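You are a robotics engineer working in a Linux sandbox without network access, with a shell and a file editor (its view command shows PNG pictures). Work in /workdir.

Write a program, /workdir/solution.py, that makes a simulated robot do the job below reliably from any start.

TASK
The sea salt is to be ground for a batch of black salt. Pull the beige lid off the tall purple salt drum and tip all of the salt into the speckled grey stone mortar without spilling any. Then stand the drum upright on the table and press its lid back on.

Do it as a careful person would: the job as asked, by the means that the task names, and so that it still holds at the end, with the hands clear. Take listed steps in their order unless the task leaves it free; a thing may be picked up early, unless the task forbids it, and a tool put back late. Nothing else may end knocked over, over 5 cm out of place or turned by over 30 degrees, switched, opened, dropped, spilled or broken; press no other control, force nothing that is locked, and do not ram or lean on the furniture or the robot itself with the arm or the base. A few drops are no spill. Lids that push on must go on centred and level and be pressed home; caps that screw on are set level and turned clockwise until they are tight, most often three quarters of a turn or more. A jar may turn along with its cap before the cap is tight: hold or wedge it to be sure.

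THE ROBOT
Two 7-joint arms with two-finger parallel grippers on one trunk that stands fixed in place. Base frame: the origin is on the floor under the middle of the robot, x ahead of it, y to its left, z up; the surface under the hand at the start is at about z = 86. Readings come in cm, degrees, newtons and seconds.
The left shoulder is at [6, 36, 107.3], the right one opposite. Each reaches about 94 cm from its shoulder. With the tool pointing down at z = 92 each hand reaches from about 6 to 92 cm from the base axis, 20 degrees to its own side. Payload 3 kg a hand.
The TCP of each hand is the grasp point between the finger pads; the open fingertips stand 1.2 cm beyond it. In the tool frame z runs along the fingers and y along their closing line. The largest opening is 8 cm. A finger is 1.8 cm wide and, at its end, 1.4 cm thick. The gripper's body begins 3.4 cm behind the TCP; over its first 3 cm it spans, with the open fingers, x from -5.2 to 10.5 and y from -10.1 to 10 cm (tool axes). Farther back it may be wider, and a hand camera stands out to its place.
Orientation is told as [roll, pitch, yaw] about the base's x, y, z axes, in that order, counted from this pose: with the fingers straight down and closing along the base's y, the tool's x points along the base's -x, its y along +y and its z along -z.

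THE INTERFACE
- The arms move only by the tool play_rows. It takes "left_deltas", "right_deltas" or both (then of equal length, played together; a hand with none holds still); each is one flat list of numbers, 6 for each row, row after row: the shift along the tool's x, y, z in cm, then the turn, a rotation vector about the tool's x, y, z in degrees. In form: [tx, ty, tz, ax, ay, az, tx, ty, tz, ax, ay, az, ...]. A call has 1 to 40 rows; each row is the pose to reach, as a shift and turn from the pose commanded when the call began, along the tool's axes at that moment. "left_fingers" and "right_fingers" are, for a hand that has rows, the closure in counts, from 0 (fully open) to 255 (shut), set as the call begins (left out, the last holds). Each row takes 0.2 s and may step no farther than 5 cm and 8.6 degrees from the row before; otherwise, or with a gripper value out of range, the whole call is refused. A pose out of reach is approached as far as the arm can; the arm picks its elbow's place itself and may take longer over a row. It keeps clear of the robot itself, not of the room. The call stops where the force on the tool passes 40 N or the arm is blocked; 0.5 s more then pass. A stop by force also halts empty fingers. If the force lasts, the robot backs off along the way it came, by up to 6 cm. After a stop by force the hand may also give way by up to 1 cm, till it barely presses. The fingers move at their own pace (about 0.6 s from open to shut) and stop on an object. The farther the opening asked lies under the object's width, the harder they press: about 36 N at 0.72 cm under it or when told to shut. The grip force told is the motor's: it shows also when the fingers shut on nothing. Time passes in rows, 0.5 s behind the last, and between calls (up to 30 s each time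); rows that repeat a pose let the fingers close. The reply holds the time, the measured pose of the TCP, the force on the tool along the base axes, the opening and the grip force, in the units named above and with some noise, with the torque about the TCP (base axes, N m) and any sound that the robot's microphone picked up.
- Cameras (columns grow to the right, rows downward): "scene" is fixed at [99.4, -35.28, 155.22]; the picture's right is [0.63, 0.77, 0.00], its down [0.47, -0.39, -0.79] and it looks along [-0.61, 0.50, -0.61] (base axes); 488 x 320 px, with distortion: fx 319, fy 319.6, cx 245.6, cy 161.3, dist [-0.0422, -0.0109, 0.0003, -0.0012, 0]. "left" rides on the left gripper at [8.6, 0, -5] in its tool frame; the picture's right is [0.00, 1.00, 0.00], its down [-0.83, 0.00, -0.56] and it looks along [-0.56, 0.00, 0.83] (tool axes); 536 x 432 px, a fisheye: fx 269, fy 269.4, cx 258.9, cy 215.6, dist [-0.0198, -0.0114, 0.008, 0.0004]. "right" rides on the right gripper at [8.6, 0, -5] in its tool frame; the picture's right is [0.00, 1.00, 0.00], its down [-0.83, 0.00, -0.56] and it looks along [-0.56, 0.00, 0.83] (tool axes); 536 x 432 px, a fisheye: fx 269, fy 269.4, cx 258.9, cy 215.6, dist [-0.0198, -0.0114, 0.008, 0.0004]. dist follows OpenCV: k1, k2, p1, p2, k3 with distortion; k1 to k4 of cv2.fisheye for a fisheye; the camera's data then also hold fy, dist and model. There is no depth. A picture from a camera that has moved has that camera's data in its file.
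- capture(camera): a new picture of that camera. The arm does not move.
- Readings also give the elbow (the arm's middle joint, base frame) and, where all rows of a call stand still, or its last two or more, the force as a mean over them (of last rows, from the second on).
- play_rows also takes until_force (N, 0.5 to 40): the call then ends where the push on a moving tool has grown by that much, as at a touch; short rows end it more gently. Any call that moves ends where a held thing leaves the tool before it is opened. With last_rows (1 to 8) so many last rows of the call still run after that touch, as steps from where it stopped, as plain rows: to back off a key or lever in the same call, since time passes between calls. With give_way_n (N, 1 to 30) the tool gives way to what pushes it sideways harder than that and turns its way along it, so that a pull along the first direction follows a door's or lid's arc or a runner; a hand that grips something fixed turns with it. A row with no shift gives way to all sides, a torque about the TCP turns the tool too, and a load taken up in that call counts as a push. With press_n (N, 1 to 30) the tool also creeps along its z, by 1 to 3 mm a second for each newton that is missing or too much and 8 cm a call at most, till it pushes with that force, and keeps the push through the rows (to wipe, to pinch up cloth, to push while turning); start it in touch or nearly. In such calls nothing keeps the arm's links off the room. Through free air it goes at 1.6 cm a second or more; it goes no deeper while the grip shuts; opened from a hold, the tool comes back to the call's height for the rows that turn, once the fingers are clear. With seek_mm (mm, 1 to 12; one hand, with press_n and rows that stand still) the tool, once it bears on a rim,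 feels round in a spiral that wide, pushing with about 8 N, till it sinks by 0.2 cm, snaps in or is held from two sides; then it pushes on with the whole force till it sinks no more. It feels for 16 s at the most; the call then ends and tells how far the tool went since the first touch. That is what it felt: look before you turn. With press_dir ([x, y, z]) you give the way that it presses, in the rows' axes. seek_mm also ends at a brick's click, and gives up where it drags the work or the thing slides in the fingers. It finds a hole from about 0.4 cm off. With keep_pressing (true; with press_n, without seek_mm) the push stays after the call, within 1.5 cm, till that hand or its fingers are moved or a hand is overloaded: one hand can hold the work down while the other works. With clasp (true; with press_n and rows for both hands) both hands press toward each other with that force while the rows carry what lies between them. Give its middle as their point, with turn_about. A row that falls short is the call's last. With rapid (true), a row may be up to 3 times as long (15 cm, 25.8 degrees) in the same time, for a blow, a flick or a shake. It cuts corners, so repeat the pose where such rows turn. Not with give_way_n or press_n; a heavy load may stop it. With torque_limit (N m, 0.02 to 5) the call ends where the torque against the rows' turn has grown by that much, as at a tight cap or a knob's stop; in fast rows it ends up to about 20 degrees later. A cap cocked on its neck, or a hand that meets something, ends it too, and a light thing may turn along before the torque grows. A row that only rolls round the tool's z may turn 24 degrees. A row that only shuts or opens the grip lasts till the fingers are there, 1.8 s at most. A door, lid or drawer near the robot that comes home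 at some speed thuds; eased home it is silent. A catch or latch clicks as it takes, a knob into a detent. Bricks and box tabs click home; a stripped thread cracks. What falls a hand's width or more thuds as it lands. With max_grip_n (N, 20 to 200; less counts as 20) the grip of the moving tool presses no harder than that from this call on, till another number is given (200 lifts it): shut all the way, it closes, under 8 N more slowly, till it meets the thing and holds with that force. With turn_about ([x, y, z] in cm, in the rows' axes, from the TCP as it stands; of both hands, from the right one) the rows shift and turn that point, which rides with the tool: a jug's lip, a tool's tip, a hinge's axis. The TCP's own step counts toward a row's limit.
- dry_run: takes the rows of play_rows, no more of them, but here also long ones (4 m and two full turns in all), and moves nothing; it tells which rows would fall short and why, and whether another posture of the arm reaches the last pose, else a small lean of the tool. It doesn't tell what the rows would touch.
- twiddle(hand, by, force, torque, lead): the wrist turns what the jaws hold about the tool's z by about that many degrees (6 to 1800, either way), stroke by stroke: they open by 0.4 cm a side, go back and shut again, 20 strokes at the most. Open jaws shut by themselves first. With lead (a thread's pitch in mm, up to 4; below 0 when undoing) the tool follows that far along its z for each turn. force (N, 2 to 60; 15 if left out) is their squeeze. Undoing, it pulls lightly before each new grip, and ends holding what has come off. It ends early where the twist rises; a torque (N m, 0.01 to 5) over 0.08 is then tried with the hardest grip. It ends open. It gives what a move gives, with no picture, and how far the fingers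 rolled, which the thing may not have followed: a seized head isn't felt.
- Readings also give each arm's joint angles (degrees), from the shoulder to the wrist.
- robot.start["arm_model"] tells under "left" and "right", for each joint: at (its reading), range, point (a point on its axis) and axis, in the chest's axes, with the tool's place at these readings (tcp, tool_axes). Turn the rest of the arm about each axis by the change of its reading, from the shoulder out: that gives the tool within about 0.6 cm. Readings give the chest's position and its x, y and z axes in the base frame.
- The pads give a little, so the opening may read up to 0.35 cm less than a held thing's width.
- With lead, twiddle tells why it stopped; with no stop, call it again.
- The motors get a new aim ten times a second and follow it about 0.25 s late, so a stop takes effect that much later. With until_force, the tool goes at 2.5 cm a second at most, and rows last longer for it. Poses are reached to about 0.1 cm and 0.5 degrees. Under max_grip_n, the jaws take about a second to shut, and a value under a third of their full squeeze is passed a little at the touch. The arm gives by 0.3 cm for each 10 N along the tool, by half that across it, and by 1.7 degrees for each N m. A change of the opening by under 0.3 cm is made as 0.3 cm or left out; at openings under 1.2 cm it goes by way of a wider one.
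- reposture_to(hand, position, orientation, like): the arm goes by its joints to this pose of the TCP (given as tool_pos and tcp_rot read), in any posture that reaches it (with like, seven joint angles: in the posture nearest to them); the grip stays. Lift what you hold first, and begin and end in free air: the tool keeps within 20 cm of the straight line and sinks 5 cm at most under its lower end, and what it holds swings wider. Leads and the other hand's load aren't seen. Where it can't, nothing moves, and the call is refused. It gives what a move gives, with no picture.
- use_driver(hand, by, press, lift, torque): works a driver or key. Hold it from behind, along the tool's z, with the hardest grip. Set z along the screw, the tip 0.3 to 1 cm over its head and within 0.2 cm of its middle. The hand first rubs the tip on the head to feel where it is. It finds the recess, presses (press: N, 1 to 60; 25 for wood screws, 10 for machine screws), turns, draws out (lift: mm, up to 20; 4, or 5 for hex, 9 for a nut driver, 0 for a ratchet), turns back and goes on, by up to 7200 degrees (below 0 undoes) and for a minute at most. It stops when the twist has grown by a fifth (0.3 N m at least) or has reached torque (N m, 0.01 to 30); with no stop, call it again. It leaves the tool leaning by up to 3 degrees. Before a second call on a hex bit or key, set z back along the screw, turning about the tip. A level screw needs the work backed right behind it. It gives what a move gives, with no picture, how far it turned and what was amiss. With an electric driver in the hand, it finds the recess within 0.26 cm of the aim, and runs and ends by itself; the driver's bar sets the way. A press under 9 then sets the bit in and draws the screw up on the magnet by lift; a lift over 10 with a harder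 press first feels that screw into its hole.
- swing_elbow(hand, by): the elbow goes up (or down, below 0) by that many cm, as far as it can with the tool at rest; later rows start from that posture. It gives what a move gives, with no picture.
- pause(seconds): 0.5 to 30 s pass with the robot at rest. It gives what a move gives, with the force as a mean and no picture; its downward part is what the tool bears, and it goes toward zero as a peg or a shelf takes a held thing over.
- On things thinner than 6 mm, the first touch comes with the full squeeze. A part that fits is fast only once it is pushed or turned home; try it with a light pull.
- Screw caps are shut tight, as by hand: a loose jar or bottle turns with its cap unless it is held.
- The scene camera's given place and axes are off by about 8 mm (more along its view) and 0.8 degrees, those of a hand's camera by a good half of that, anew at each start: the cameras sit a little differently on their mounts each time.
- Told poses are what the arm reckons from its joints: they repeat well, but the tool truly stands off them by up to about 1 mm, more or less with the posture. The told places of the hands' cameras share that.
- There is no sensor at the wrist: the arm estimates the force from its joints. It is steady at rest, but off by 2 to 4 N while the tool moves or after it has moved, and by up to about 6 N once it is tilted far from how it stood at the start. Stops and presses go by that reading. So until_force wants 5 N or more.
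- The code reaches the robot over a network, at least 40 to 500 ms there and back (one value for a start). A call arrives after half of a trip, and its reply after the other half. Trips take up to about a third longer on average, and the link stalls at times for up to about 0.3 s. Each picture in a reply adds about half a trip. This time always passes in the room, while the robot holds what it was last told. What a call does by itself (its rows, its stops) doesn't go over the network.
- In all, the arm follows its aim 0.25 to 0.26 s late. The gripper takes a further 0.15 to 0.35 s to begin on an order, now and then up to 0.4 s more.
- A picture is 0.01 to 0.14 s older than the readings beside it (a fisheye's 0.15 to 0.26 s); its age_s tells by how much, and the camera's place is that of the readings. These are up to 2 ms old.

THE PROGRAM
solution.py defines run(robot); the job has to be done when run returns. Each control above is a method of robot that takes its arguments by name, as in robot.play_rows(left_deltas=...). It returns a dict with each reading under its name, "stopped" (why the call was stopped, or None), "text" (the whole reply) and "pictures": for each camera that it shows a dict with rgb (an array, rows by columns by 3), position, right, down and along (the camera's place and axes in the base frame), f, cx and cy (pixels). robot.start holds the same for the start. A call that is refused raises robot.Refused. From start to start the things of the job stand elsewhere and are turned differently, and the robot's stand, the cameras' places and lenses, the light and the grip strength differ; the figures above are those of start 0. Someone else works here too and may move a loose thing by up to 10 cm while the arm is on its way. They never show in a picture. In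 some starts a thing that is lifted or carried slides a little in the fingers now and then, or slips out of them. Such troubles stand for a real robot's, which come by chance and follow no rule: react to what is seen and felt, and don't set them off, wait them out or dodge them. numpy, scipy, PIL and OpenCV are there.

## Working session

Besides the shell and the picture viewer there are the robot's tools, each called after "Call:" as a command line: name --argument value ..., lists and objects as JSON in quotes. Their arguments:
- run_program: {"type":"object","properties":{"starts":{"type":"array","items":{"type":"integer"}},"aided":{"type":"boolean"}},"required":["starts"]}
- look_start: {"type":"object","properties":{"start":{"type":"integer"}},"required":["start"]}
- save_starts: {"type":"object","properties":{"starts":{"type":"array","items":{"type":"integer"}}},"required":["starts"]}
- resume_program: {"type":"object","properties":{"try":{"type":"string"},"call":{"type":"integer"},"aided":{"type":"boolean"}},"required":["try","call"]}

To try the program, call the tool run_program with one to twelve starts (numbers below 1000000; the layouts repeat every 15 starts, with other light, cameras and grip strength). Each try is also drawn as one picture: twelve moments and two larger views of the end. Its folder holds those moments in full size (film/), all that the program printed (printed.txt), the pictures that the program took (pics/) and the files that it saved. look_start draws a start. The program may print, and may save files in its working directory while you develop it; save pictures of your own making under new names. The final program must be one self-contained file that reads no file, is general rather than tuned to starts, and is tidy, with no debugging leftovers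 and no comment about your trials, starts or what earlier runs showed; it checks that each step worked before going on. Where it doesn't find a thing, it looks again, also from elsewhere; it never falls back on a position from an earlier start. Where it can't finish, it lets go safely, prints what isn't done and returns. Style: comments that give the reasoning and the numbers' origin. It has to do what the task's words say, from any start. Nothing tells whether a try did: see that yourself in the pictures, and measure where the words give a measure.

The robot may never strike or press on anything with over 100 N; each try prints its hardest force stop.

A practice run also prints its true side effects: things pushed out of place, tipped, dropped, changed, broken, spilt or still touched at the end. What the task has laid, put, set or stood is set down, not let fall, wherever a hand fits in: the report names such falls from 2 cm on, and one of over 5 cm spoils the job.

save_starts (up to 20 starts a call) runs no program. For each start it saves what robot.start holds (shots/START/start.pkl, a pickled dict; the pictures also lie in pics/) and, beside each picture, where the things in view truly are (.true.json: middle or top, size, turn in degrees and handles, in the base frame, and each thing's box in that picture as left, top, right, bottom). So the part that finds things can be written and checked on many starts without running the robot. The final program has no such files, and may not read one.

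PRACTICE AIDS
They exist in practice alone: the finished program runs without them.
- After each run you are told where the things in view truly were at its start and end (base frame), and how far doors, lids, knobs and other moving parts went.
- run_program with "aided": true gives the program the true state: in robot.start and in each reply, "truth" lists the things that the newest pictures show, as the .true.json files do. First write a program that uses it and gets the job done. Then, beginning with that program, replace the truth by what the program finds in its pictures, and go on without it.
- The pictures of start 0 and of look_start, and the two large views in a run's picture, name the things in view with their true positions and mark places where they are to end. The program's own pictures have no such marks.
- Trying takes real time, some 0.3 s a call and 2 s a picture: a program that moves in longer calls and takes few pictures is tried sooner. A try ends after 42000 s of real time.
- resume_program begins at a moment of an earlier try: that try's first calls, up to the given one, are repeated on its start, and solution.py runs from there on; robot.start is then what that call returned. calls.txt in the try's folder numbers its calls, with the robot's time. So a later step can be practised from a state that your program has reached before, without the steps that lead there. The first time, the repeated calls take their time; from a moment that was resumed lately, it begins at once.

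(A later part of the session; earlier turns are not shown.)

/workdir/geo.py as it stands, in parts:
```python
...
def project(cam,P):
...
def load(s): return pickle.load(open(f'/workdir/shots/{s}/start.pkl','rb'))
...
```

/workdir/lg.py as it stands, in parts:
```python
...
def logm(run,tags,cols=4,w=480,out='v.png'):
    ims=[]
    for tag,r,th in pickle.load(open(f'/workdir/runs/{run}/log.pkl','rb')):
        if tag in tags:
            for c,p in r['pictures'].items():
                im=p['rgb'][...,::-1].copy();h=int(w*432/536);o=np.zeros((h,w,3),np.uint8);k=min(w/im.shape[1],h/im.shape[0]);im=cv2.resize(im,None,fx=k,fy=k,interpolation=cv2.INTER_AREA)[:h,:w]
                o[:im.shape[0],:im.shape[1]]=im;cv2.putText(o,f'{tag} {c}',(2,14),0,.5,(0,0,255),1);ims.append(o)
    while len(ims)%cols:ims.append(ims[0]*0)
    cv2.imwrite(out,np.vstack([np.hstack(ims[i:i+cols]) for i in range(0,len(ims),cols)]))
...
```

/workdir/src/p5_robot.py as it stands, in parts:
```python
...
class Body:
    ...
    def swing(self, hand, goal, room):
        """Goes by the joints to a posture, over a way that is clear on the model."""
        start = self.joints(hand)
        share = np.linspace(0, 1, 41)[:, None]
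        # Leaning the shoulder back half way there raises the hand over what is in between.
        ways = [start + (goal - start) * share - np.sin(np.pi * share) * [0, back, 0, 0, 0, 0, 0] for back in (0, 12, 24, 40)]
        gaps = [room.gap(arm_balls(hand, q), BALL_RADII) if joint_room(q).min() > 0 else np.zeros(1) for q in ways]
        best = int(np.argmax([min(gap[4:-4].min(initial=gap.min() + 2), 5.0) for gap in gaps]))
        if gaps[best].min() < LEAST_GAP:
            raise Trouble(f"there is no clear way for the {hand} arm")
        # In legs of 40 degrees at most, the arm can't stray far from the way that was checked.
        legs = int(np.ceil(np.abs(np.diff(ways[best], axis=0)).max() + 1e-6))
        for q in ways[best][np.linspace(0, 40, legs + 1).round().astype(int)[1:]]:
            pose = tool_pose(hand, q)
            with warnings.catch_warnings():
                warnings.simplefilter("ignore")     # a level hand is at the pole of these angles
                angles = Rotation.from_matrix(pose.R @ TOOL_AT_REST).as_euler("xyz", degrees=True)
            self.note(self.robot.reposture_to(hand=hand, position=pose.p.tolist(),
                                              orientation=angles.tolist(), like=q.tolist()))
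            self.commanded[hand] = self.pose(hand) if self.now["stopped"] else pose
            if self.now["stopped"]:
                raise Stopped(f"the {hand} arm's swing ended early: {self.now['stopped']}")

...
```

Call:
run_program --starts '[15,16,17,18,19,20,21,22,23,24,27,29]' --aided true

```text
start 15: the program ran to its end; ended at 152 s after 100 calls; force stops 0; side effects: none; picture: runs/008_start15/film.png
truly, at the start (base frame, cm): salt drum middle [60.8, 11.5, 92.8], turned -99.0 degrees; mortar middle [57.4, 27.7, 90.5], turned -119.0 degrees; oak table top [71.2, -13.6, 86.0], turned -89.0 degrees; salt drum lid middle [60.8, 11.5, 99.6], turned -99.0 degrees; cauldron handle middle [75.5, -23.8, 99.3], turned to -0.0 degrees (shut 0.0, open 207.0); cauldron lid middle [79.6, -27.5, 104.0], turned -78.0 degrees
truly, at the end (base frame, cm): salt drum middle [45.7, 3.7, 92.8], turned -112.0 degrees; mortar middle [57.4, 27.7, 90.5], turned -119.0 degrees; oak table top [71.2, -13.6, 86.0], turned -89.0 degrees; salt drum lid middle [45.7, 3.7, 99.6], turned -111.0 degrees; cauldron handle middle [75.5, -23.8, 99.3], turned to -0.0 degrees (shut 0.0, open 207.0); cauldron lid middle [79.6, -27.5, 104.0], turned -78.0 degrees; iron cauldron middle [79.6, -27.5, 94.3], turned -132.0 degrees; tablespoon middle [80.3, -16.3, 86.9], turned -158.0 degrees
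truly, parts that move: cauldron handle turns from 0 (shut) to 207 (open) degrees: -0 at the start, -0 to -0 on the way, -0 at the end; grinder head turns from 0 (shut) to 360 (open) degrees: 0 at the start, 0 to 0 on the way, 0 at the end
SLID back salt drum [-0.7  0.1  0.4] 0
press [-6.2 -4.2 19.3] [-0. -0.  0.] heard: snap

start 16: the program ran to its end; ended at 58 s after 50 calls; force stops 1, the hardest at 42 N; side effects: salt drum is still touched; salt drum/cap is still touched; picture: runs/008_start16/film.png
truly, at the start (base frame, cm): salt drum middle [69.3, 22.1, 92.8], turned 171.0 degrees; mortar middle [60.3, -0.4, 90.5], turned 174.0 degrees; oak table top [71.2, -8.6, 86.0], turned -89.0 degrees; cauldron lid middle [79.6, -22.5, 104.0], turned -78.0 degrees; cauldron handle middle [75.5, -18.8, 99.3], turned to -0.0 degrees (shut 0.0, open 207.0); salt drum lid middle [69.3, 22.1, 99.6], turned 171.0 degrees; iron cauldron middle [79.6, -22.5, 94.3], turned -132.0 degrees; tablespoon middle [80.3, -11.3, 86.9], turned -158.0 degrees; charcoal tub lid middle [94.2, -16.9, 94.3], turned -112.0 degrees
truly, at the end (base frame, cm): salt drum middle [74.6, 8.1, 103.9], turned 123.0 degrees; mortar middle [60.3, -0.4, 90.5], turned 174.0 degrees; oak table top [71.2, -8.6, 86.0], turned -89.0 degrees; salt drum lid middle [68.1, 8.6, 114.8], turned 169.0 degrees; grinder head middle [96.5, 20.4, 97.6], turned to 0.0 degrees (shut 0.0, open 360.0); cauldron handle middle [75.5, -18.8, 99.3], turned to -0.0 degrees (shut 0.0, open 207.0); tablespoon middle [80.3, -11.3, 86.9], turned -158.0 degrees; grinder cap middle [95.3, 9.0, 86.5], turned -90.0 degrees; pepper grinder middle [96.5, 20.4, 91.0], turned -102.0 degrees; cauldron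 lid middle [79.6, -22.5, 104.0], turned -78.0 degrees; iron cauldron middle [79.6, -22.5, 94.3], turned -132.0 degrees; glass ramekin middle [92.7, 30.2, 87.9], turned -90.0 degrees; charcoal tub lid middle [94.2, -16.9, 94.3], turned -112.0 degrees; teaspoon middle [93.9, 33.8, 89.7], turned -106.0 degrees; charcoal tub middle [94.2, -16.9, 90.2], turned -112.0 degrees
truly, parts that move: cauldron handle turns from 0 (shut) to 207 (open) degrees: -0 at the start, -0 to -0 on the way, -0 at the end; grinder head turns from 0 (shut) to 360 (open) degrees: 0 at the start, 0 to 0 on the way, 0 at the end
TROUBLE the left hand's move ended early: stopped in row 27 (right hand): the force on the tool passed its limit at 42 N (the readings are from after the stop) (hand on the other arm); the commanded pose is now the measured one t 58.0 [73.96, 8.09, 105.15] [68.1, 8.31, 114.69]

start 17: the program ran to its end; ended at 126 s after 84 calls; force stops 0; side effects: none; picture: runs/008_start17/film.png
truly, at the start (base frame, cm): salt drum middle [59.6, -4.2, 92.8], turned 75.0 degrees; mortar middle [71.7, 19.6, 90.5], turned 140.0 degrees; oak table top [71.2, -8.6, 86.0], turned -89.0 degrees; salt drum lid middle [59.6, -4.2, 99.6], turned 75.0 degrees; cauldron handle middle [75.5, -18.8, 99.3], turned to -0.0 degrees (shut 0.0, open 207.0); cauldron lid middle [79.6, -22.5, 104.0], turned -78.0 degrees; iron cauldron middle [79.6, -22.5, 94.3], turned -132.0 degrees; tablespoon middle [80.3, -11.3, 86.9], turned -158.0 degrees
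truly, at the end (base frame, cm): salt drum middle [55.0, 1.2, 92.8], turned 73.0 degrees; mortar middle [71.7, 19.6, 90.5], turned 140.0 degrees; oak table top [71.2, -8.6, 86.0], turned -89.0 degrees; salt drum lid middle [55.0, 1.2, 99.6], turned 66.0 degrees; cauldron handle middle [75.5, -18.8, 99.3], turned to -0.0 degrees (shut 0.0, open 207.0); cauldron lid middle [79.6, -22.5, 104.0], turned -78.0 degrees; iron cauldron middle [79.6, -22.5, 94.3], turned -132.0 degrees; tablespoon middle [80.3, -11.3, 86.9], turned -158.0 degrees; charcoal tub lid middle [94.2, -16.9, 94.3], turned -112.0 degrees; charcoal tub middle [94.2, -16.9, 90.2], turned -112.0 degrees
truly, parts that move: cauldron handle turns from 0 (shut) to 207 (open) degrees: -0 at the start, -0 to -0 on the way, -0 at the end; grinder head turns from 0 (shut) to 360 (open) degrees: 0 at the start, 0 to 0 on the way, 0 at the end
press [-7.1 -5.1 19.5] [ 0. -0. -0.] heard: snap

start 18: the program ran to its end; ended at 111 s after 86 calls; force stops 0; side effects: none; picture: runs/008_start18/film.png
truly, at the start (base frame, cm): salt drum middle [71.8, 0.1, 92.8], turned 82.0 degrees; mortar middle [44.0, 6.3, 90.5], turned 0.0 degrees; oak table top [71.2, -8.6, 86.0], turned -89.0 degrees; cauldron handle middle [75.5, -18.8, 99.3], turned to -0.0 degrees (shut 0.0, open 207.0); salt drum lid middle [71.8, 0.1, 99.6], turned 82.0 degrees; cauldron lid middle [79.6, -22.5, 104.0], turned -78.0 degrees
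truly, at the end (base frame, cm): salt drum middle [63.9, 13.0, 92.8], turned 82.0 degrees; mortar middle [44.0, 6.3, 90.5], turned 0.0 degrees; oak table top [71.2, -8.6, 86.0], turned -89.0 degrees; salt drum lid middle [63.9, 13.0, 99.6], turned 82.0 degrees; cauldron handle middle [75.5, -18.8, 99.3], turned to -0.0 degrees (shut 0.0, open 207.0); cauldron lid middle [79.6, -22.5, 104.0], turned -78.0 degrees; iron cauldron middle [79.6, -22.5, 94.3], turned -132.0 degrees; tablespoon middle [80.3, -11.3, 86.9], turned -158.0 degrees; charcoal tub lid middle [94.2, -16.9, 94.3], turned -112.0 degrees; grinder head middle [96.5, 20.4, 97.6], turned to 0.0 degrees (shut 0.0, open 360.0); charcoal tub middle [94.2, -16.9, 90.2], turned -112.0 degrees; pepper grinder middle [96.5, 20.4, 91.0], turned -102.0 degrees; grinder cap middle [95.3, 9.0, 86.5], turned -90.0 degrees; glass ramekin middle [92.7, 30.2, 87.9], turned -90.0 degrees; teaspoon middle [93.9, 33.8, 89.7], turned -106.0 degrees
truly, parts that move: cauldron handle turns from 0 (shut) to 207 (open) degrees: -0 at the start, -0 to -0 on the way, -0 at the end; grinder head turns from 0 (shut) to 360 (open) degrees: 0 at the start, 0 to 0 on the way, 0 at the end
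press [-2.7  1.4 19.8] [0.  0.1 0. ] heard: snap

start 19: the program ran to its end; ended at 129 s after 86 calls; force stops 0; side effects: none; picture: runs/008_start19/film.png
truly, at the start (base frame, cm): salt drum middle [95.1, 9.8, 92.8], turned 117.0 degrees; mortar middle [81.3, 34.8, 90.5], turned 42.0 degrees; oak table top [81.2, -8.6, 86.0], turned -89.0 degrees
truly, at the end (base frame, cm): salt drum middle [64.0, 19.0, 92.8], turned 89.0 degrees; mortar middle [81.3, 34.8, 90.5], turned 42.0 degrees; oak table top [81.2, -8.6, 86.0], turned -89.0 degrees; salt drum lid middle [64.0, 19.0, 99.6], turned 87.0 degrees; cauldron handle middle [85.5, -18.8, 99.3], turned to -0.0 degrees (shut 0.0, open 207.0); cauldron lid middle [89.6, -22.5, 104.0], turned -78.0 degrees; tablespoon middle [90.3, -11.3, 86.9], turned -158.0 degrees; iron cauldron middle [89.6, -22.5, 94.3], turned -132.0 degrees; grinder head middle [106.5, 20.4, 97.6], turned to 0.0 degrees (shut 0.0, open 360.0); charcoal tub lid middle [104.2, -16.9, 94.3], turned -112.0 degrees; grinder cap middle [105.3, 9.0, 86.5], turned -90.0 degrees
truly, parts that move: cauldron handle turns from 0 (shut) to 207 (open) degrees: -0 at the start, -0 to -0 on the way, -0 at the end; grinder head turns from 0 (shut) to 360 (open) degrees: 0 at the start, 0 to 0 on the way, 0 at the end
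SLID stood salt drum [-0.6  0.  -0.1] 0
press [-3.2 -3.4 20.6] [-0.  -0.   0.1] heard: snap

start 20: the program ran to its end; ended at 112 s after 83 calls; force stops 0; side effects: none; picture: runs/008_start20/film.png
truly, at the start (base frame, cm): salt drum middle [85.7, 4.4, 92.8], turned -87.0 degrees; mortar middle [60.3, 24.8, 90.5], turned -140.0 degrees; oak table top [76.2, -3.6, 86.0], turned -89.0 degrees
truly, at the end (base frame, cm): salt drum middle [52.0, -2.0, 92.8], turned -72.0 degrees; mortar middle [60.3, 24.8, 90.5], turned -140.0 degrees; oak table top [76.2, -3.6, 86.0], turned -89.0 degrees; salt drum lid middle [52.0, -2.0, 99.6], turned -72.0 degrees; cauldron handle middle [80.5, -13.8, 99.3], turned to -0.0 degrees (shut 0.0, open 207.0); cauldron lid middle [84.6, -17.5, 104.0], turned -78.0 degrees; iron cauldron middle [84.6, -17.5, 94.3], turned -132.0 degrees; tablespoon middle [85.3, -6.2, 86.9], turned -158.0 degrees; charcoal tub lid middle [99.2, -11.9, 94.3], turned -112.0 degrees
truly, parts that move: cauldron handle turns from 0 (shut) to 207 (open) degrees: -0 at the start, -0 to -0 on the way, -0 at the end; grinder head turns from 0 (shut) to 360 (open) degrees: 0 at the start, 0 to 0 on the way, 0 at the end
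press [-2.6  1.3 16.6] [-0.  -0.   0.1] heard: snap

start 21: the program ran to its end; ended at 42 s after 38 calls; force stops 0; side effects: none; picture: runs/008_start21/film.png
truly, at the start (base frame, cm): salt drum middle [69.2, -3.6, 92.8], turned 112.0 degrees; mortar middle [69.5, 18.7, 90.5], turned -121.0 degrees; oak table top [76.2, -8.6, 86.0], turned -89.0 degrees; salt drum lid middle [69.2, -3.6, 99.6], turned 112.0 degrees; cauldron handle middle [80.5, -18.8, 99.3], turned to -0.0 degrees (shut 0.0, open 207.0); cauldron lid middle [84.6, -22.5, 104.0], turned -78.0 degrees; iron cauldron middle [84.6, -22.5, 94.3], turned -132.0 degrees
truly, at the end (base frame, cm): salt drum middle [55.0, -2.1, 92.8], turned 87.0 degrees; mortar middle [69.5, 18.7, 90.5], turned -121.0 degrees; oak table top [76.2, -8.6, 86.0], turned -89.0 degrees; salt drum lid middle [55.0, -2.1, 99.6], turned 87.0 degrees; cauldron handle middle [80.5, -18.8, 99.3], turned to -0.0 degrees (shut 0.0, open 207.0); cauldron lid middle [84.6, -22.5, 104.0], turned -78.0 degrees; tablespoon middle [85.3, -11.3, 86.9], turned -158.0 degrees; iron cauldron middle [84.6, -22.5, 94.3], turned -132.0 degrees
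truly, parts that move: cauldron handle turns from 0 (shut) to 207 (open) degrees: -0 at the start, -0 to -0 on the way, -0 at the end; grinder head turns from 0 (shut) to 360 (open) degrees: 0 at the start, 0 to 0 on the way, 0 at the end
TROUBLE there is no clear way for the left arm t 40.8 [54.24, -1.21, 114.98] [47.99, -25.98, 126.01]

start 22: the program ran to its end; ended at 114 s after 86 calls; force stops 0; side effects: none; picture: runs/008_start22/film.png
truly, at the start (base frame, cm): salt drum middle [86.5, 9.7, 92.8], turned 159.0 degrees; mortar middle [69.0, 9.8, 90.5], turned 179.0 degrees; oak table top [76.2, -8.6, 86.0], turned -89.0 degrees
truly, at the end (base frame, cm): salt drum middle [52.0, 10.1, 92.8], turned 173.0 degrees; mortar middle [69.0, 9.8, 90.5], turned 179.0 degrees; oak table top [76.2, -8.6, 86.0], turned -89.0 degrees; salt drum lid middle [52.0, 10.1, 99.6], turned 173.0 degrees; cauldron handle middle [80.5, -18.8, 99.3], turned to -0.0 degrees (shut 0.0, open 207.0); cauldron lid middle [84.6, -22.5, 104.0], turned -78.0 degrees; iron cauldron middle [84.6, -22.5, 94.3], turned -132.0 degrees; tablespoon middle [85.3, -11.3, 86.9], turned -158.0 degrees
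truly, parts that move: cauldron handle turns from 0 (shut) to 207 (open) degrees: -0 at the start, -0 to -0 on the way, -0 at the end; grinder head turns from 0 (shut) to 360 (open) degrees: 0 at the start, 0 to 0 on the way, 0 at the end
press [-3.5 -3.4 16.4] [ 0.1 -0.  -0.1] heard: snap

start 23: the program ran to its end; ended at 113 s after 84 calls; force stops 0; side effects: none; picture: runs/008_start23/film.png
truly, at the start (base frame, cm): salt drum middle [72.9, 6.7, 92.8], turned 61.0 degrees; mortar middle [56.4, 22.9, 90.5], turned -94.0 degrees; oak table top [81.2, -3.6, 86.0], turned -89.0 degrees; salt drum lid middle [72.9, 6.7, 99.6], turned 61.0 degrees; cauldron handle middle [85.5, -13.8, 99.3], turned to -0.0 degrees (shut 0.0, open 207.0); cauldron lid middle [89.6, -17.5, 104.0], turned -78.0 degrees; iron cauldron middle [89.6, -17.5, 94.3], turned -132.0 degrees
truly, at the end (base frame, cm): salt drum middle [58.1, -14.2, 92.8], turned 98.0 degrees; mortar middle [56.4, 22.9, 90.5], turned -94.0 degrees; oak table top [81.2, -3.6, 86.0], turned -89.0 degrees; salt drum lid middle [58.1, -14.2, 99.6], turned 98.0 degrees; cauldron lid middle [89.6, -17.5, 104.0], turned -78.0 degrees; cauldron handle middle [85.5, -13.8, 99.3], turned to -0.0 degrees (shut 0.0, open 207.0); iron cauldron middle [89.6, -17.5, 94.3], turned -132.0 degrees; tablespoon middle [90.3, -6.3, 86.9], turned -158.0 degrees; black salt jar lid middle [73.7, -63.8, 94.2], turned -100.0 degrees; black salt jar middle [73.7, -63.8, 90.2], turned -100.0 degrees
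truly, parts that move: cauldron handle turns from 0 (shut) to 207 (open) degrees: -0 at the start, -0 to -0 on the way, -0 at the end; grinder head turns from 0 (shut) to 360 (open) degrees: 0 at the start, 0 to 0 on the way, 0 at the end
SLID pour look salt drum [-0.2  0.1  0. ] 60
SLID back salt drum [ 0.1 -0.1 -0.2] 0
press [-3.4 -3.4 14.8] [-0. -0. -0.] heard: snap

start 24: the program ran to its end; ended at 110 s after 85 calls; force stops 0; side effects: none; picture: runs/008_start24/film.png
truly, at the start (base frame, cm): salt drum middle [66.7, 11.0, 92.8], turned -172.0 degrees; mortar middle [78.3, 39.2, 90.5], turned -33.0 degrees; oak table top [81.2, -8.6, 86.0], turned -89.0 degrees; salt drum lid middle [66.7, 11.0, 99.6], turned -172.0 degrees; cauldron handle middle [85.5, -18.8, 99.3], turned to -0.0 degrees (shut 0.0, open 207.0); cauldron lid middle [89.6, -22.5, 104.0], turned -78.0 degrees
truly, at the end (base frame, cm): salt drum middle [64.0, 16.0, 92.8], turned -167.0 degrees; mortar middle [78.3, 39.2, 90.5], turned -33.0 degrees; oak table top [81.2, -8.6, 86.0], turned -89.0 degrees; salt drum lid middle [64.0, 16.0, 99.6], turned -172.0 degrees; cauldron handle middle [85.5, -18.8, 99.3], turned to -0.0 degrees (shut 0.0, open 207.0); cauldron lid middle [89.6, -22.5, 104.0], turned -78.0 degrees; tablespoon middle [90.3, -11.3, 86.9], turned -158.0 degrees; iron cauldron middle [89.6, -22.5, 94.3], turned -132.0 degrees; charcoal tub lid middle [104.2, -16.9, 94.3], turned -112.0 degrees; grinder head middle [106.5, 20.4, 97.6], turned to 0.0 degrees (shut 0.0, open 360.0); charcoal tub middle [104.2, -16.9, 90.2], turned -112.0 degrees; grinder cap middle [105.3, 9.0, 86.5], turned -90.0 degrees
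truly, parts that move: cauldron handle turns from 0 (shut) to 207 (open) degrees: -0 at the start, -0 to -0 on the way, -0 at the end; grinder head turns from 0 (shut) to 360 (open) degrees: 0 at the start, 0 to 0 on the way, 0 at the end
SLID pour look salt drum [-0.4  0.   0. ] 60
SLID back salt drum [-0.1 -0.1 -0.2] 1
press [-0.5  0.8 13.6] [ 0. -0.  0.] heard: snap

start 27: the program ran to its end; ended at 118 s after 88 calls; force stops 0; side effects: none; picture: runs/008_start27/film.png
truly, at the start (base frame, cm): salt drum middle [83.7, 2.4, 92.8], turned 72.0 degrees; mortar middle [52.2, 12.7, 90.5], turned 120.0 degrees; oak table top [71.2, -13.6, 86.0], turned -89.0 degrees; cauldron handle middle [75.5, -23.8, 99.3], turned to -0.0 degrees (shut 0.0, open 207.0); cauldron lid middle [79.6, -27.5, 104.0], turned -78.0 degrees
truly, at the end (base frame, cm): salt drum middle [64.1, 24.4, 92.8], turned 49.0 degrees; mortar middle [52.2, 12.7, 90.5], turned 120.0 degrees; oak table top [71.2, -13.6, 86.0], turned -89.0 degrees; salt drum lid middle [64.1, 24.4, 99.6], turned 47.0 degrees; grinder head middle [96.5, 15.4, 97.6], turned to 0.0 degrees (shut 0.0, open 360.0); teaspoon middle [93.9, 28.8, 89.7], turned -106.0 degrees; glass ramekin middle [92.7, 25.2, 87.9], turned -90.0 degrees; cauldron handle middle [75.5, -23.8, 99.3], turned to -0.0 degrees (shut 0.0, open 207.0); pepper grinder middle [96.5, 15.4, 91.0], turned -102.0 degrees; tablespoon middle [80.3, -16.3, 86.9], turned -158.0 degrees; cauldron lid middle [79.6, -27.5, 104.0], turned -78.0 degrees; grinder cap middle [95.3, 4.0, 86.5], turned -90.0 degrees; iron cauldron middle [79.6, -27.5, 94.3], turned -132.0 degrees; olive oil cap middle [80.6, 68.3, 112.9],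 turned 30.0 degrees; olive oil bottle middle [80.6, 68.3, 99.8], turned 30.0 degrees
truly, parts that move: cauldron handle turns from 0 (shut) to 207 (open) degrees: -0 at the start, -0 to -0 on the way, -0 at the end; grinder head turns from 0 (shut) to 360 (open) degrees: 0 at the start, 0 to 0 on the way, 0 at the end
SLID lid over salt drum lid [ 0.2 -0.   0.1] 1
press [-4.9 -6.1 21.3] [-0.  -0.1  0. ] heard: snap

start 29: the program ran to its end; ended at 115 s after 84 calls; force stops 0; side effects: none; picture: runs/008_start29/film.png
truly, at the start (base frame, cm): salt drum middle [63.4, -1.3, 92.8], turned -29.0 degrees; mortar middle [67.1, 33.6, 90.5], turned -28.0 degrees; oak table top [76.2, -8.6, 86.0], turned -89.0 degrees; salt drum lid middle [63.4, -1.3, 99.6], turned -29.0 degrees; cauldron handle middle [80.5, -18.8, 99.3], turned to -0.0 degrees (shut 0.0, open 207.0); cauldron lid middle [84.6, -22.5, 104.0], turned -78.0 degrees; iron cauldron middle [84.6, -22.5, 94.3], turned -132.0 degrees
truly, at the end (base frame, cm): salt drum middle [60.9, 4.0, 92.8], turned -34.0 degrees; mortar middle [67.1, 33.6, 90.5], turned -28.0 degrees; oak table top [76.2, -8.6, 86.0], turned -89.0 degrees; salt drum lid middle [60.9, 4.0, 99.6], turned -34.0 degrees; cauldron handle middle [80.5, -18.8, 99.3], turned to -0.0 degrees (shut 0.0, open 207.0); cauldron lid middle [84.6, -22.5, 104.0], turned -78.0 degrees; iron cauldron middle [84.6, -22.5, 94.3], turned -132.0 degrees; tablespoon middle [85.3, -11.3, 86.9], turned -158.0 degrees; charcoal tub lid middle [99.2, -16.9, 94.3], turned -112.0 degrees; charcoal tub middle [99.2, -16.9, 90.2], turned -112.0 degrees
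truly, parts that move: cauldron handle turns from 0 (shut) to 207 (open) degrees: -0 at the start, -0 to -0 on the way, -0 at the end; grinder head turns from 0 (shut) to 360 (open) degrees: 0 at the start, 0 to 0 on the way, 0 at the end
press [-5.2 -1.2 16.6] [-0.  -0.1  0. ] heard: snap
```

```bash
cd /workdir; grep -v "^SLID" runs/008_start16/detail.txt | cut -c1-220; echo; cut -c1-220 runs/008_start21/detail.txt; grep -H "^pour " runs/008*/detail.txt | grep -v look | cut -c1-90
cat > ds.py <<'E'
import pickle,glob,numpy as np
RUNS=sorted(glob.glob('/workdir/runs/00[678]_start*'),key=lambda r:int(r.split('start')[-1]))
def log(r): return pickle.load(open(r+'/log.pkl','rb'))
def num(r): return int(r.split('start')[-1])
def survey(L):
    out=[];th={}
    for tag,r,t in L:
        if tag in('start','survey'):
            th={**t,**th}
            out+=[(c,p,r) for c,p in r['pictures'].items() if c!='scene']
    return out,th
E
python3 - <<'E'
import sys;sys.path.insert(0,'/workdir')
from ds import *;from geo import project;import cv2
import matplotlib;matplotlib.use('Agg');import matplotlib.pyplot as plt
fig,ax=plt.subplots(1,3,figsize=(18,6))
rng=np.random.default_rng(0)
for r in RUNS:
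    V,th=survey(log(r));D=np.array(th['salt drum']['centre']);M=np.array(th['mortar']['centre'])
    for c,p,_ in V:
        im=cv2.GaussianBlur(p['rgb'].astype(np.float32),(0,0),1);C=np.array(p['position'])
        a=np.arctan2(*(C-D)[1::-1])+rng.uniform(-.8,.8,30)
        T=np.c_[rng.uniform(45,72,60),rng.uniform(-10,45,60),np.full(60,86)];T=T[(np.linalg.norm(T[:,:2]-D[:2],axis=1)>16)&(np.linalg.norm(T[:,:2]-M[:2],axis=1)>16)]
        for P,col in((np.c_[D[0]+3.3*np.cos(a),D[1]+3.3*np.sin(a),rng.uniform(88,95,30)],'purple'),(M+np.c_[rng.uniform(-3,3,(20,2)),np.full(20,3)],'gray'),(T,'orange'),(D+np.c_[rng.uniform(-1.5,1.5,(6,2)),np.full(6,7)],'green')):
            u=project(p,P).round().astype(int);k=(u[:,0]>30)&(u[:,0]<500)&(u[:,1]>10)&(u[:,1]<275);R,G,B=im[u[k,1],u[k,0]].T;S=R+G+B
            ax[0].plot(S/3,(B-G)/(S+40),'.',ms=1.5,color=col);ax[1].plot((R-G)/(S+40),(B-G)/(S+40),'.',ms=1.5,color=col);ax[2].plot(S/3,G-B,'.',ms=1.5,color=col)
for a in ax:a.grid()
plt.tight_layout();plt.savefig('/workdir/v.png',dpi=90)
E
```

```text
grasp left -65.0 True [ 51.3  26.1 -63.5 123.8 117.1  95.2  48.3]
  got [ 47.7  23.2 -59.  123.5 114.8  92.3  47.1]
gripped t 25.6 salt drum [69.3, 22.1, 92.8] in hand [-1.2  0.   0.4] tilt 0 gap 6.36 38.3 
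carry Carry(merit=np.float64(0.99), which=np.int64(2), place=array([61., 25.]), heading=np.float64(-65.0), lift=np.float64(2.0))
carried t 27.5 salt drum [61.0, 25.0, 94.8] in hand [-1.2 -0.   0.4] tilt 0 gap 6.36 38.7 
  down [0.1 0.  0. ]
stood t 30.4 salt drum [61.1, 25.0, 92.8] in hand [-1.2 -0.   0.5] tilt 0 gap 6.36 38.3 
lid gripped t 42.1 salt drum lid [61.0, 25.0, 99.6] in hand [ 0.3 -0.  -0. ] tilt 0 gap 6.92 38.7 
lid off t 44.8 salt drum lid [61.0, 25.0, 102.6] in hand [ 0.3 -0.  -0.1] tilt 0 gap 6.92 39.1 heard: pop
lid off t 44.8 salt drum [61.0, 25.0, 92.8] in hand [-1.2  0.   0.5] tilt 0 gap 6.36 38.9 
full t 46.1 salt drum lid [64.0, 18.4, 102.6] in hand [ 0.3 -0.  -0.1] tilt 0 gap 6.92 38.9 
lid away t 47.5 salt drum lid [66.8, 12.4, 102.5] in hand [ 0.2 -0.  -0. ] tilt 0 gap 6.92 38.8 
pour -inf -110.0 -45.0
pour high -inf -110.0 -45.0
TROUBLE the left hand's move ended early: stopped in row 27 (right hand): the force on the tool passed its limit at 42 N (the readings are from after the stop) (hand on the other arm); the commanded pose is now the measu
{'name': 'salt drum', 'centre': [74.6, 8.1, 103.9], 'size': [6.6, 6.6, 13.6], 'yaw': 123.0, 'tilt': 32, 'foot_top_z': [95.9, 111.8]} {'name': 'salt drum lid', 'centre': [68.1, 8.6, 114.8], 'size': [7.1, 6.9, 0.7], 'yaw':

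grasp left -15.0 False [  49.8   22.5  -20.    83.9    2.    55.7 -163.4]
  got [  47.5   22.2  -17.    83.9    0.3   55.7 -162.4]
gripped t 31.5 salt drum [69.2, -3.7, 92.8] in hand [-1.7  0.1  5. ] tilt 0 gap 6.33 42.8 
carry Carry(merit=np.float64(0.99), which=np.int64(0), place=array([55., -2.]), heading=np.float64(-39.99999999999999), lift=np.float64(2.0))
carried t 34.1 salt drum [55.0, -2.1, 94.7] in hand [-1.7  0.1  5.1] tilt 0 gap 6.33 43.0 
  down [-0. -0.  0.]
stood t 36.8 salt drum [55.0, -2.0, 92.8] in hand [-1.8 -0.   5. ] tilt 0 gap 6.33 42.4 
grasp left -65.0 True [-60.7  31.4  92.3 135.5 129.2  36.9   8.4]
TROUBLE there is no clear way for the left arm t 40.8 [54.24, -1.21, 114.98] [47.99, -25.98, 126.01] 
{'name': 'salt drum', 'centre': [55.0, -2.1, 92.8], 'size': [6.6, 6.6, 13.6], 'yaw': 87.0, 'tilt': 0, 'foot_top_z': [86.0, 99.6]} {'name': 'salt drum lid', 'centre': [55.0, -2.1, 99.6], 'size': [7.1, 6.9, 0.7], 'yaw': 87
runs/008_start15/detail.txt:pour 0.6108640088054668 -110.0 -45.0
runs/008_start16/detail.txt:pour -inf -110.0 -45.0
runs/008_start16/detail.txt:pour high -inf -110.0 -45.0
runs/008_start17/detail.txt:pour 0.6299640151805675 -60.0 -45.0
runs/008_start18/detail.txt:pour 0.9292604435226842 -90.0 -30.0
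runs/008_start19/detail.txt:pour 1.0 -70.0 -15.0
runs/008_start20/detail.txt:pour 0.6298249838106548 -110.0 -45.0
runs/008_start22/detail.txt:pour -inf -110.0 -45.0
runs/008_start22/detail.txt:pour high 0.6794088367841026 -90.0 -30.0
runs/008_start23/detail.txt:pour 1.0 -80.0 -30.0
runs/008_start24/detail.txt:pour 0.9719253506185552 -30.0 -30.0
runs/008_start27/detail.txt:pour -inf -110.0 -45.0
runs/008_start27/detail.txt:pour high -inf -110.0 -45.0
runs/008_start29/detail.txt:pour 0.9840785335028546 -30.0 -30.0Traceback (most recent call last):
  File "<stdin>", line 3, in <module>
ModuleNotFoundError: No module named 'matplotlib'
```

View /workdir/v.png

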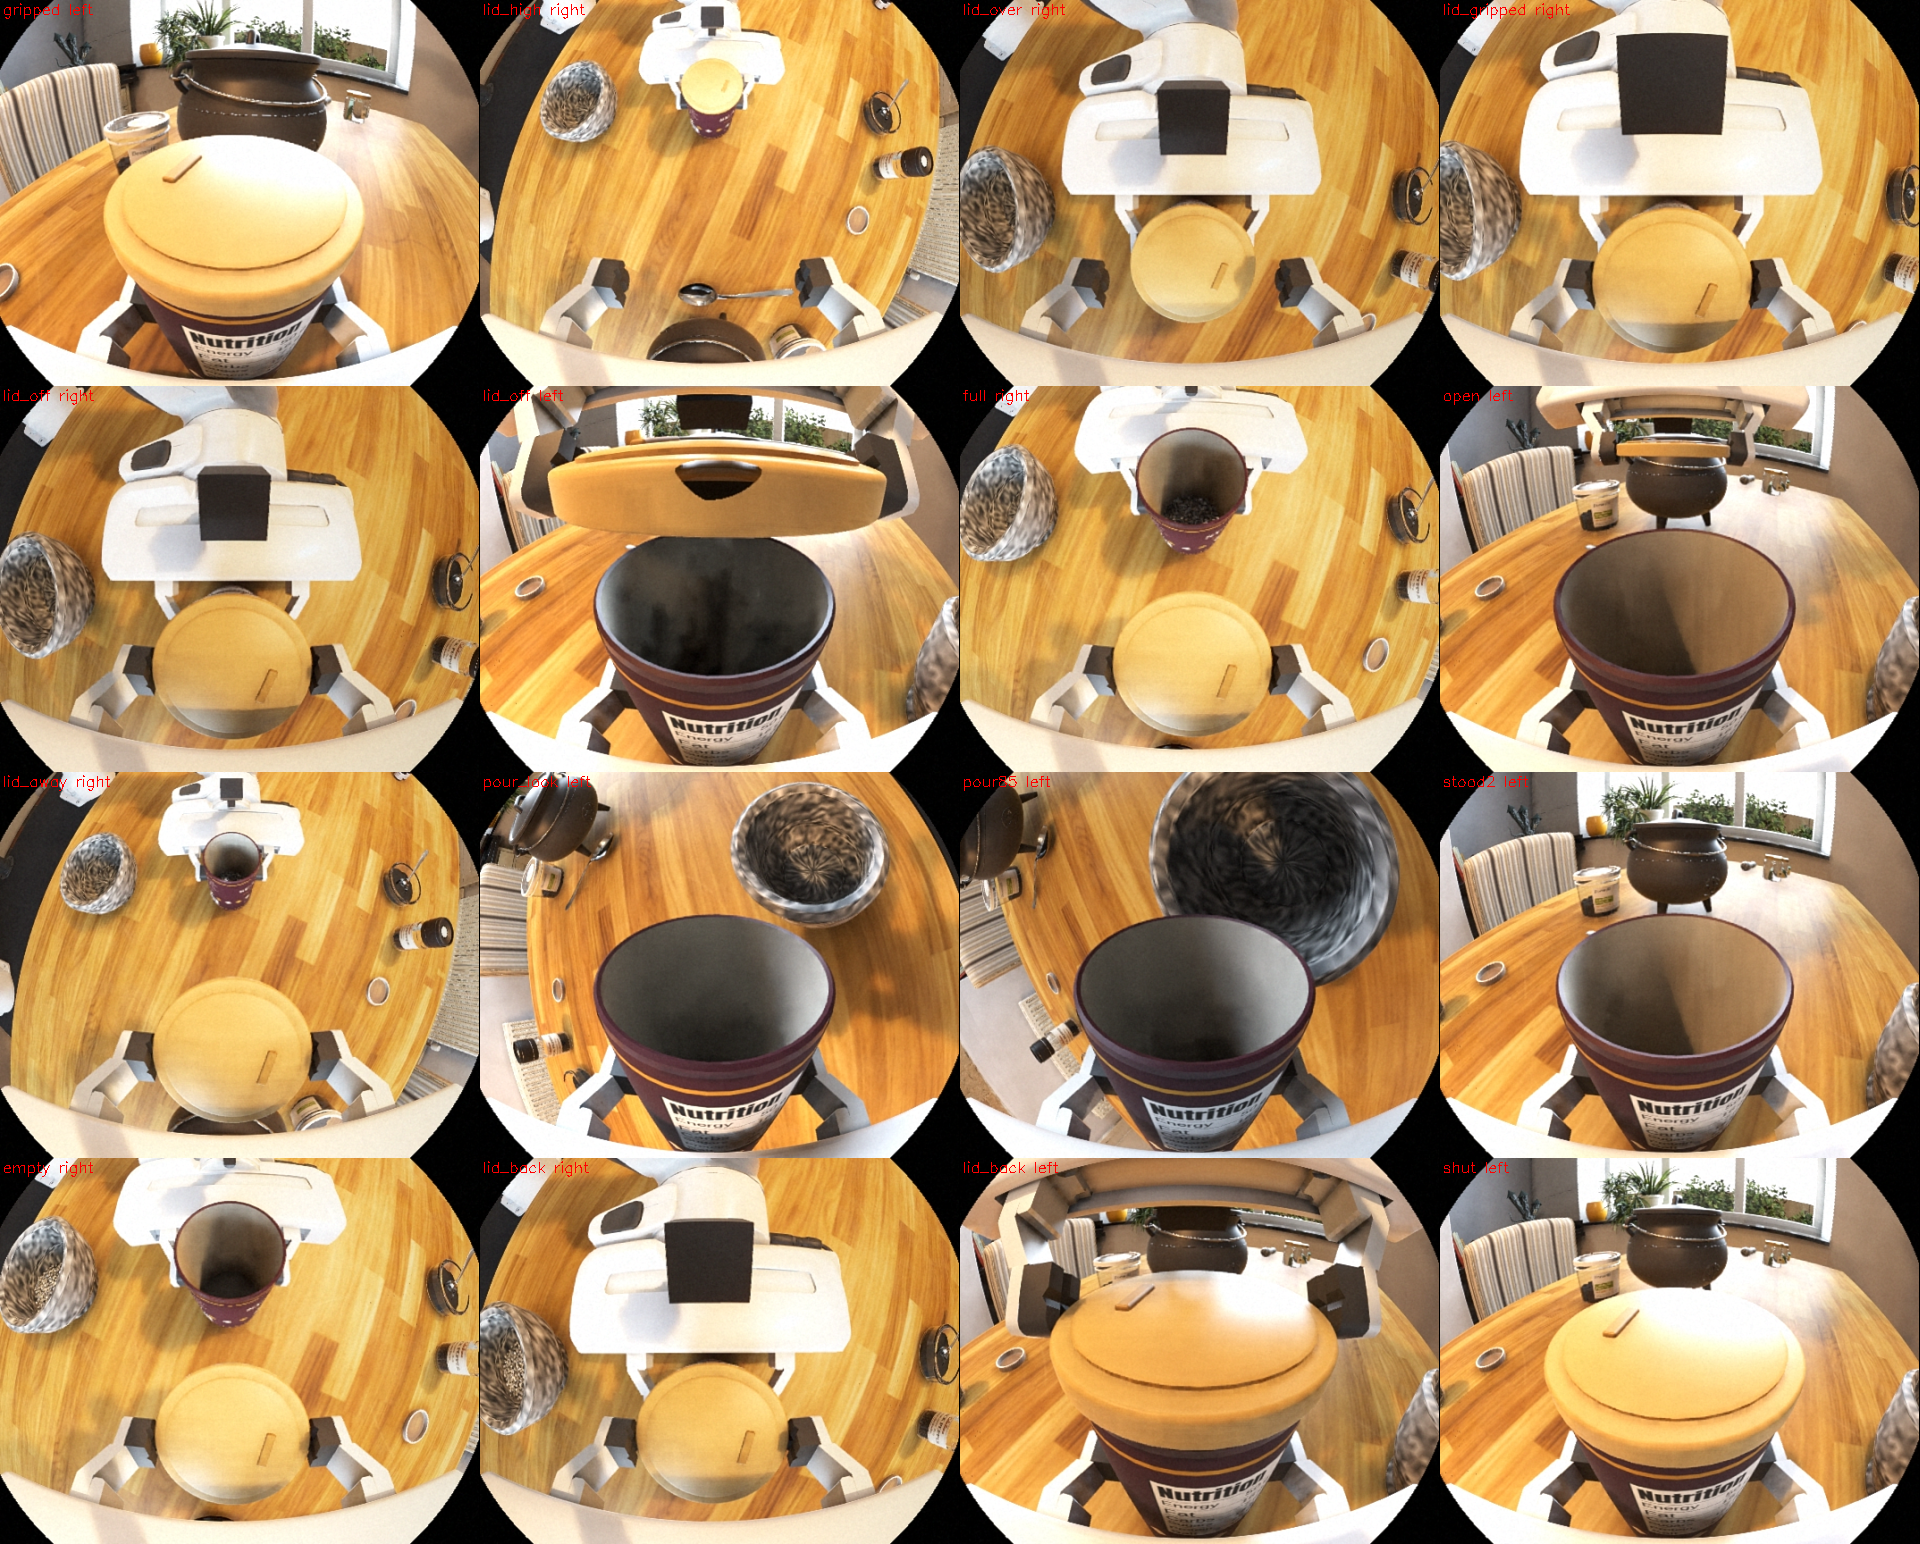

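```bash
cd /workdir; cat > sc.py <<'E'
import sys
from ds import *;from geo import project;import cv2
W=np.full((500,1500,3),255,np.uint8)
rg=[((0,255),(-.35,.2)),((-.1,.35),(-.35,.2)),((0,255),(-40,160))]
def dot(k,x,y,col):
    (a,b),(c,d)=rg[k];u=((x-a)/(b-a)*499).clip(0,499).astype(int)+500*k;v=((d-y)/(d-c)*499).clip(0,499).astype(int);W[v,u]=col
for k,((a,b),(c,d)) in enumerate(rg):
    for y in (np.arange(-.3,.2,.1) if k<2 else np.arange(-40,160,20)):
        v=int((d-y)/(d-c)*499);W[v,500*k:500*k+500]=220;cv2.putText(W,f'{y:.1f}',(500*k,v),0,.4,(0,0,0))
    for x in (np.arange(0,255,50) if k!=1 else np.arange(-.1,.35,.1)):
        u=int((x-a)/(b-a)*499)+500*k;W[:,u]=220;cv2.putText(W,f'{x:.1f}',(u,495),0,.4,(0,0,0))
rng=np.random.default_rng(0)
for r in RUNS:
    V,th=survey(log(r));D=np.array(th['salt drum']['centre']);M=np.array(th['mortar']['centre'])
    for c,p,_ in V:
        im=cv2.GaussianBlur(p['rgb'].astype(np.float32),(0,0),1);C=np.array(p['position'])
        a=np.arctan2(*(C-D)[1::-1])+rng.uniform(-.8,.8,30)
        T=np.c_[rng.uniform(45,72,160),rng.uniform(-10,45,160),np.full(160,86)];T=T[(np.linalg.norm(T[:,:2]-D[:2],axis=1)>16)&(np.linalg.norm(T[:,:2]-M[:2],axis=1)>16)]
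        for P,col in((np.c_[D[0]+3.3*np.cos(a),D[1]+3.3*np.sin(a),rng.uniform(88,95,30)],(200,0,200)),(M+np.c_[rng.uniform(-3,3,(30,2)),np.full(30,3)],(0,0,0)),(T,(0,140,255)),(D+np.c_[rng.uniform(-1.5,1.5,(6,2)),np.full(6,7)],(0,160,0))):
            u=project(p,P).round().astype(int);k=(u[:,0]>30)&(u[:,0]<500)&(u[:,1]>10)&(u[:,1]<275);R,G,B=im[u[k,1],u[k,0]].T;S=R+G+B
            dot(0,S/3,(B-G)/(S+40),col);dot(1,(R-G)/(S+40),(B-G)/(S+40),col);dot(2,S/3,G-B,col)
cv2.imwrite('v.png',W)
E
python3 sc.py
```

```text
(no output)
```

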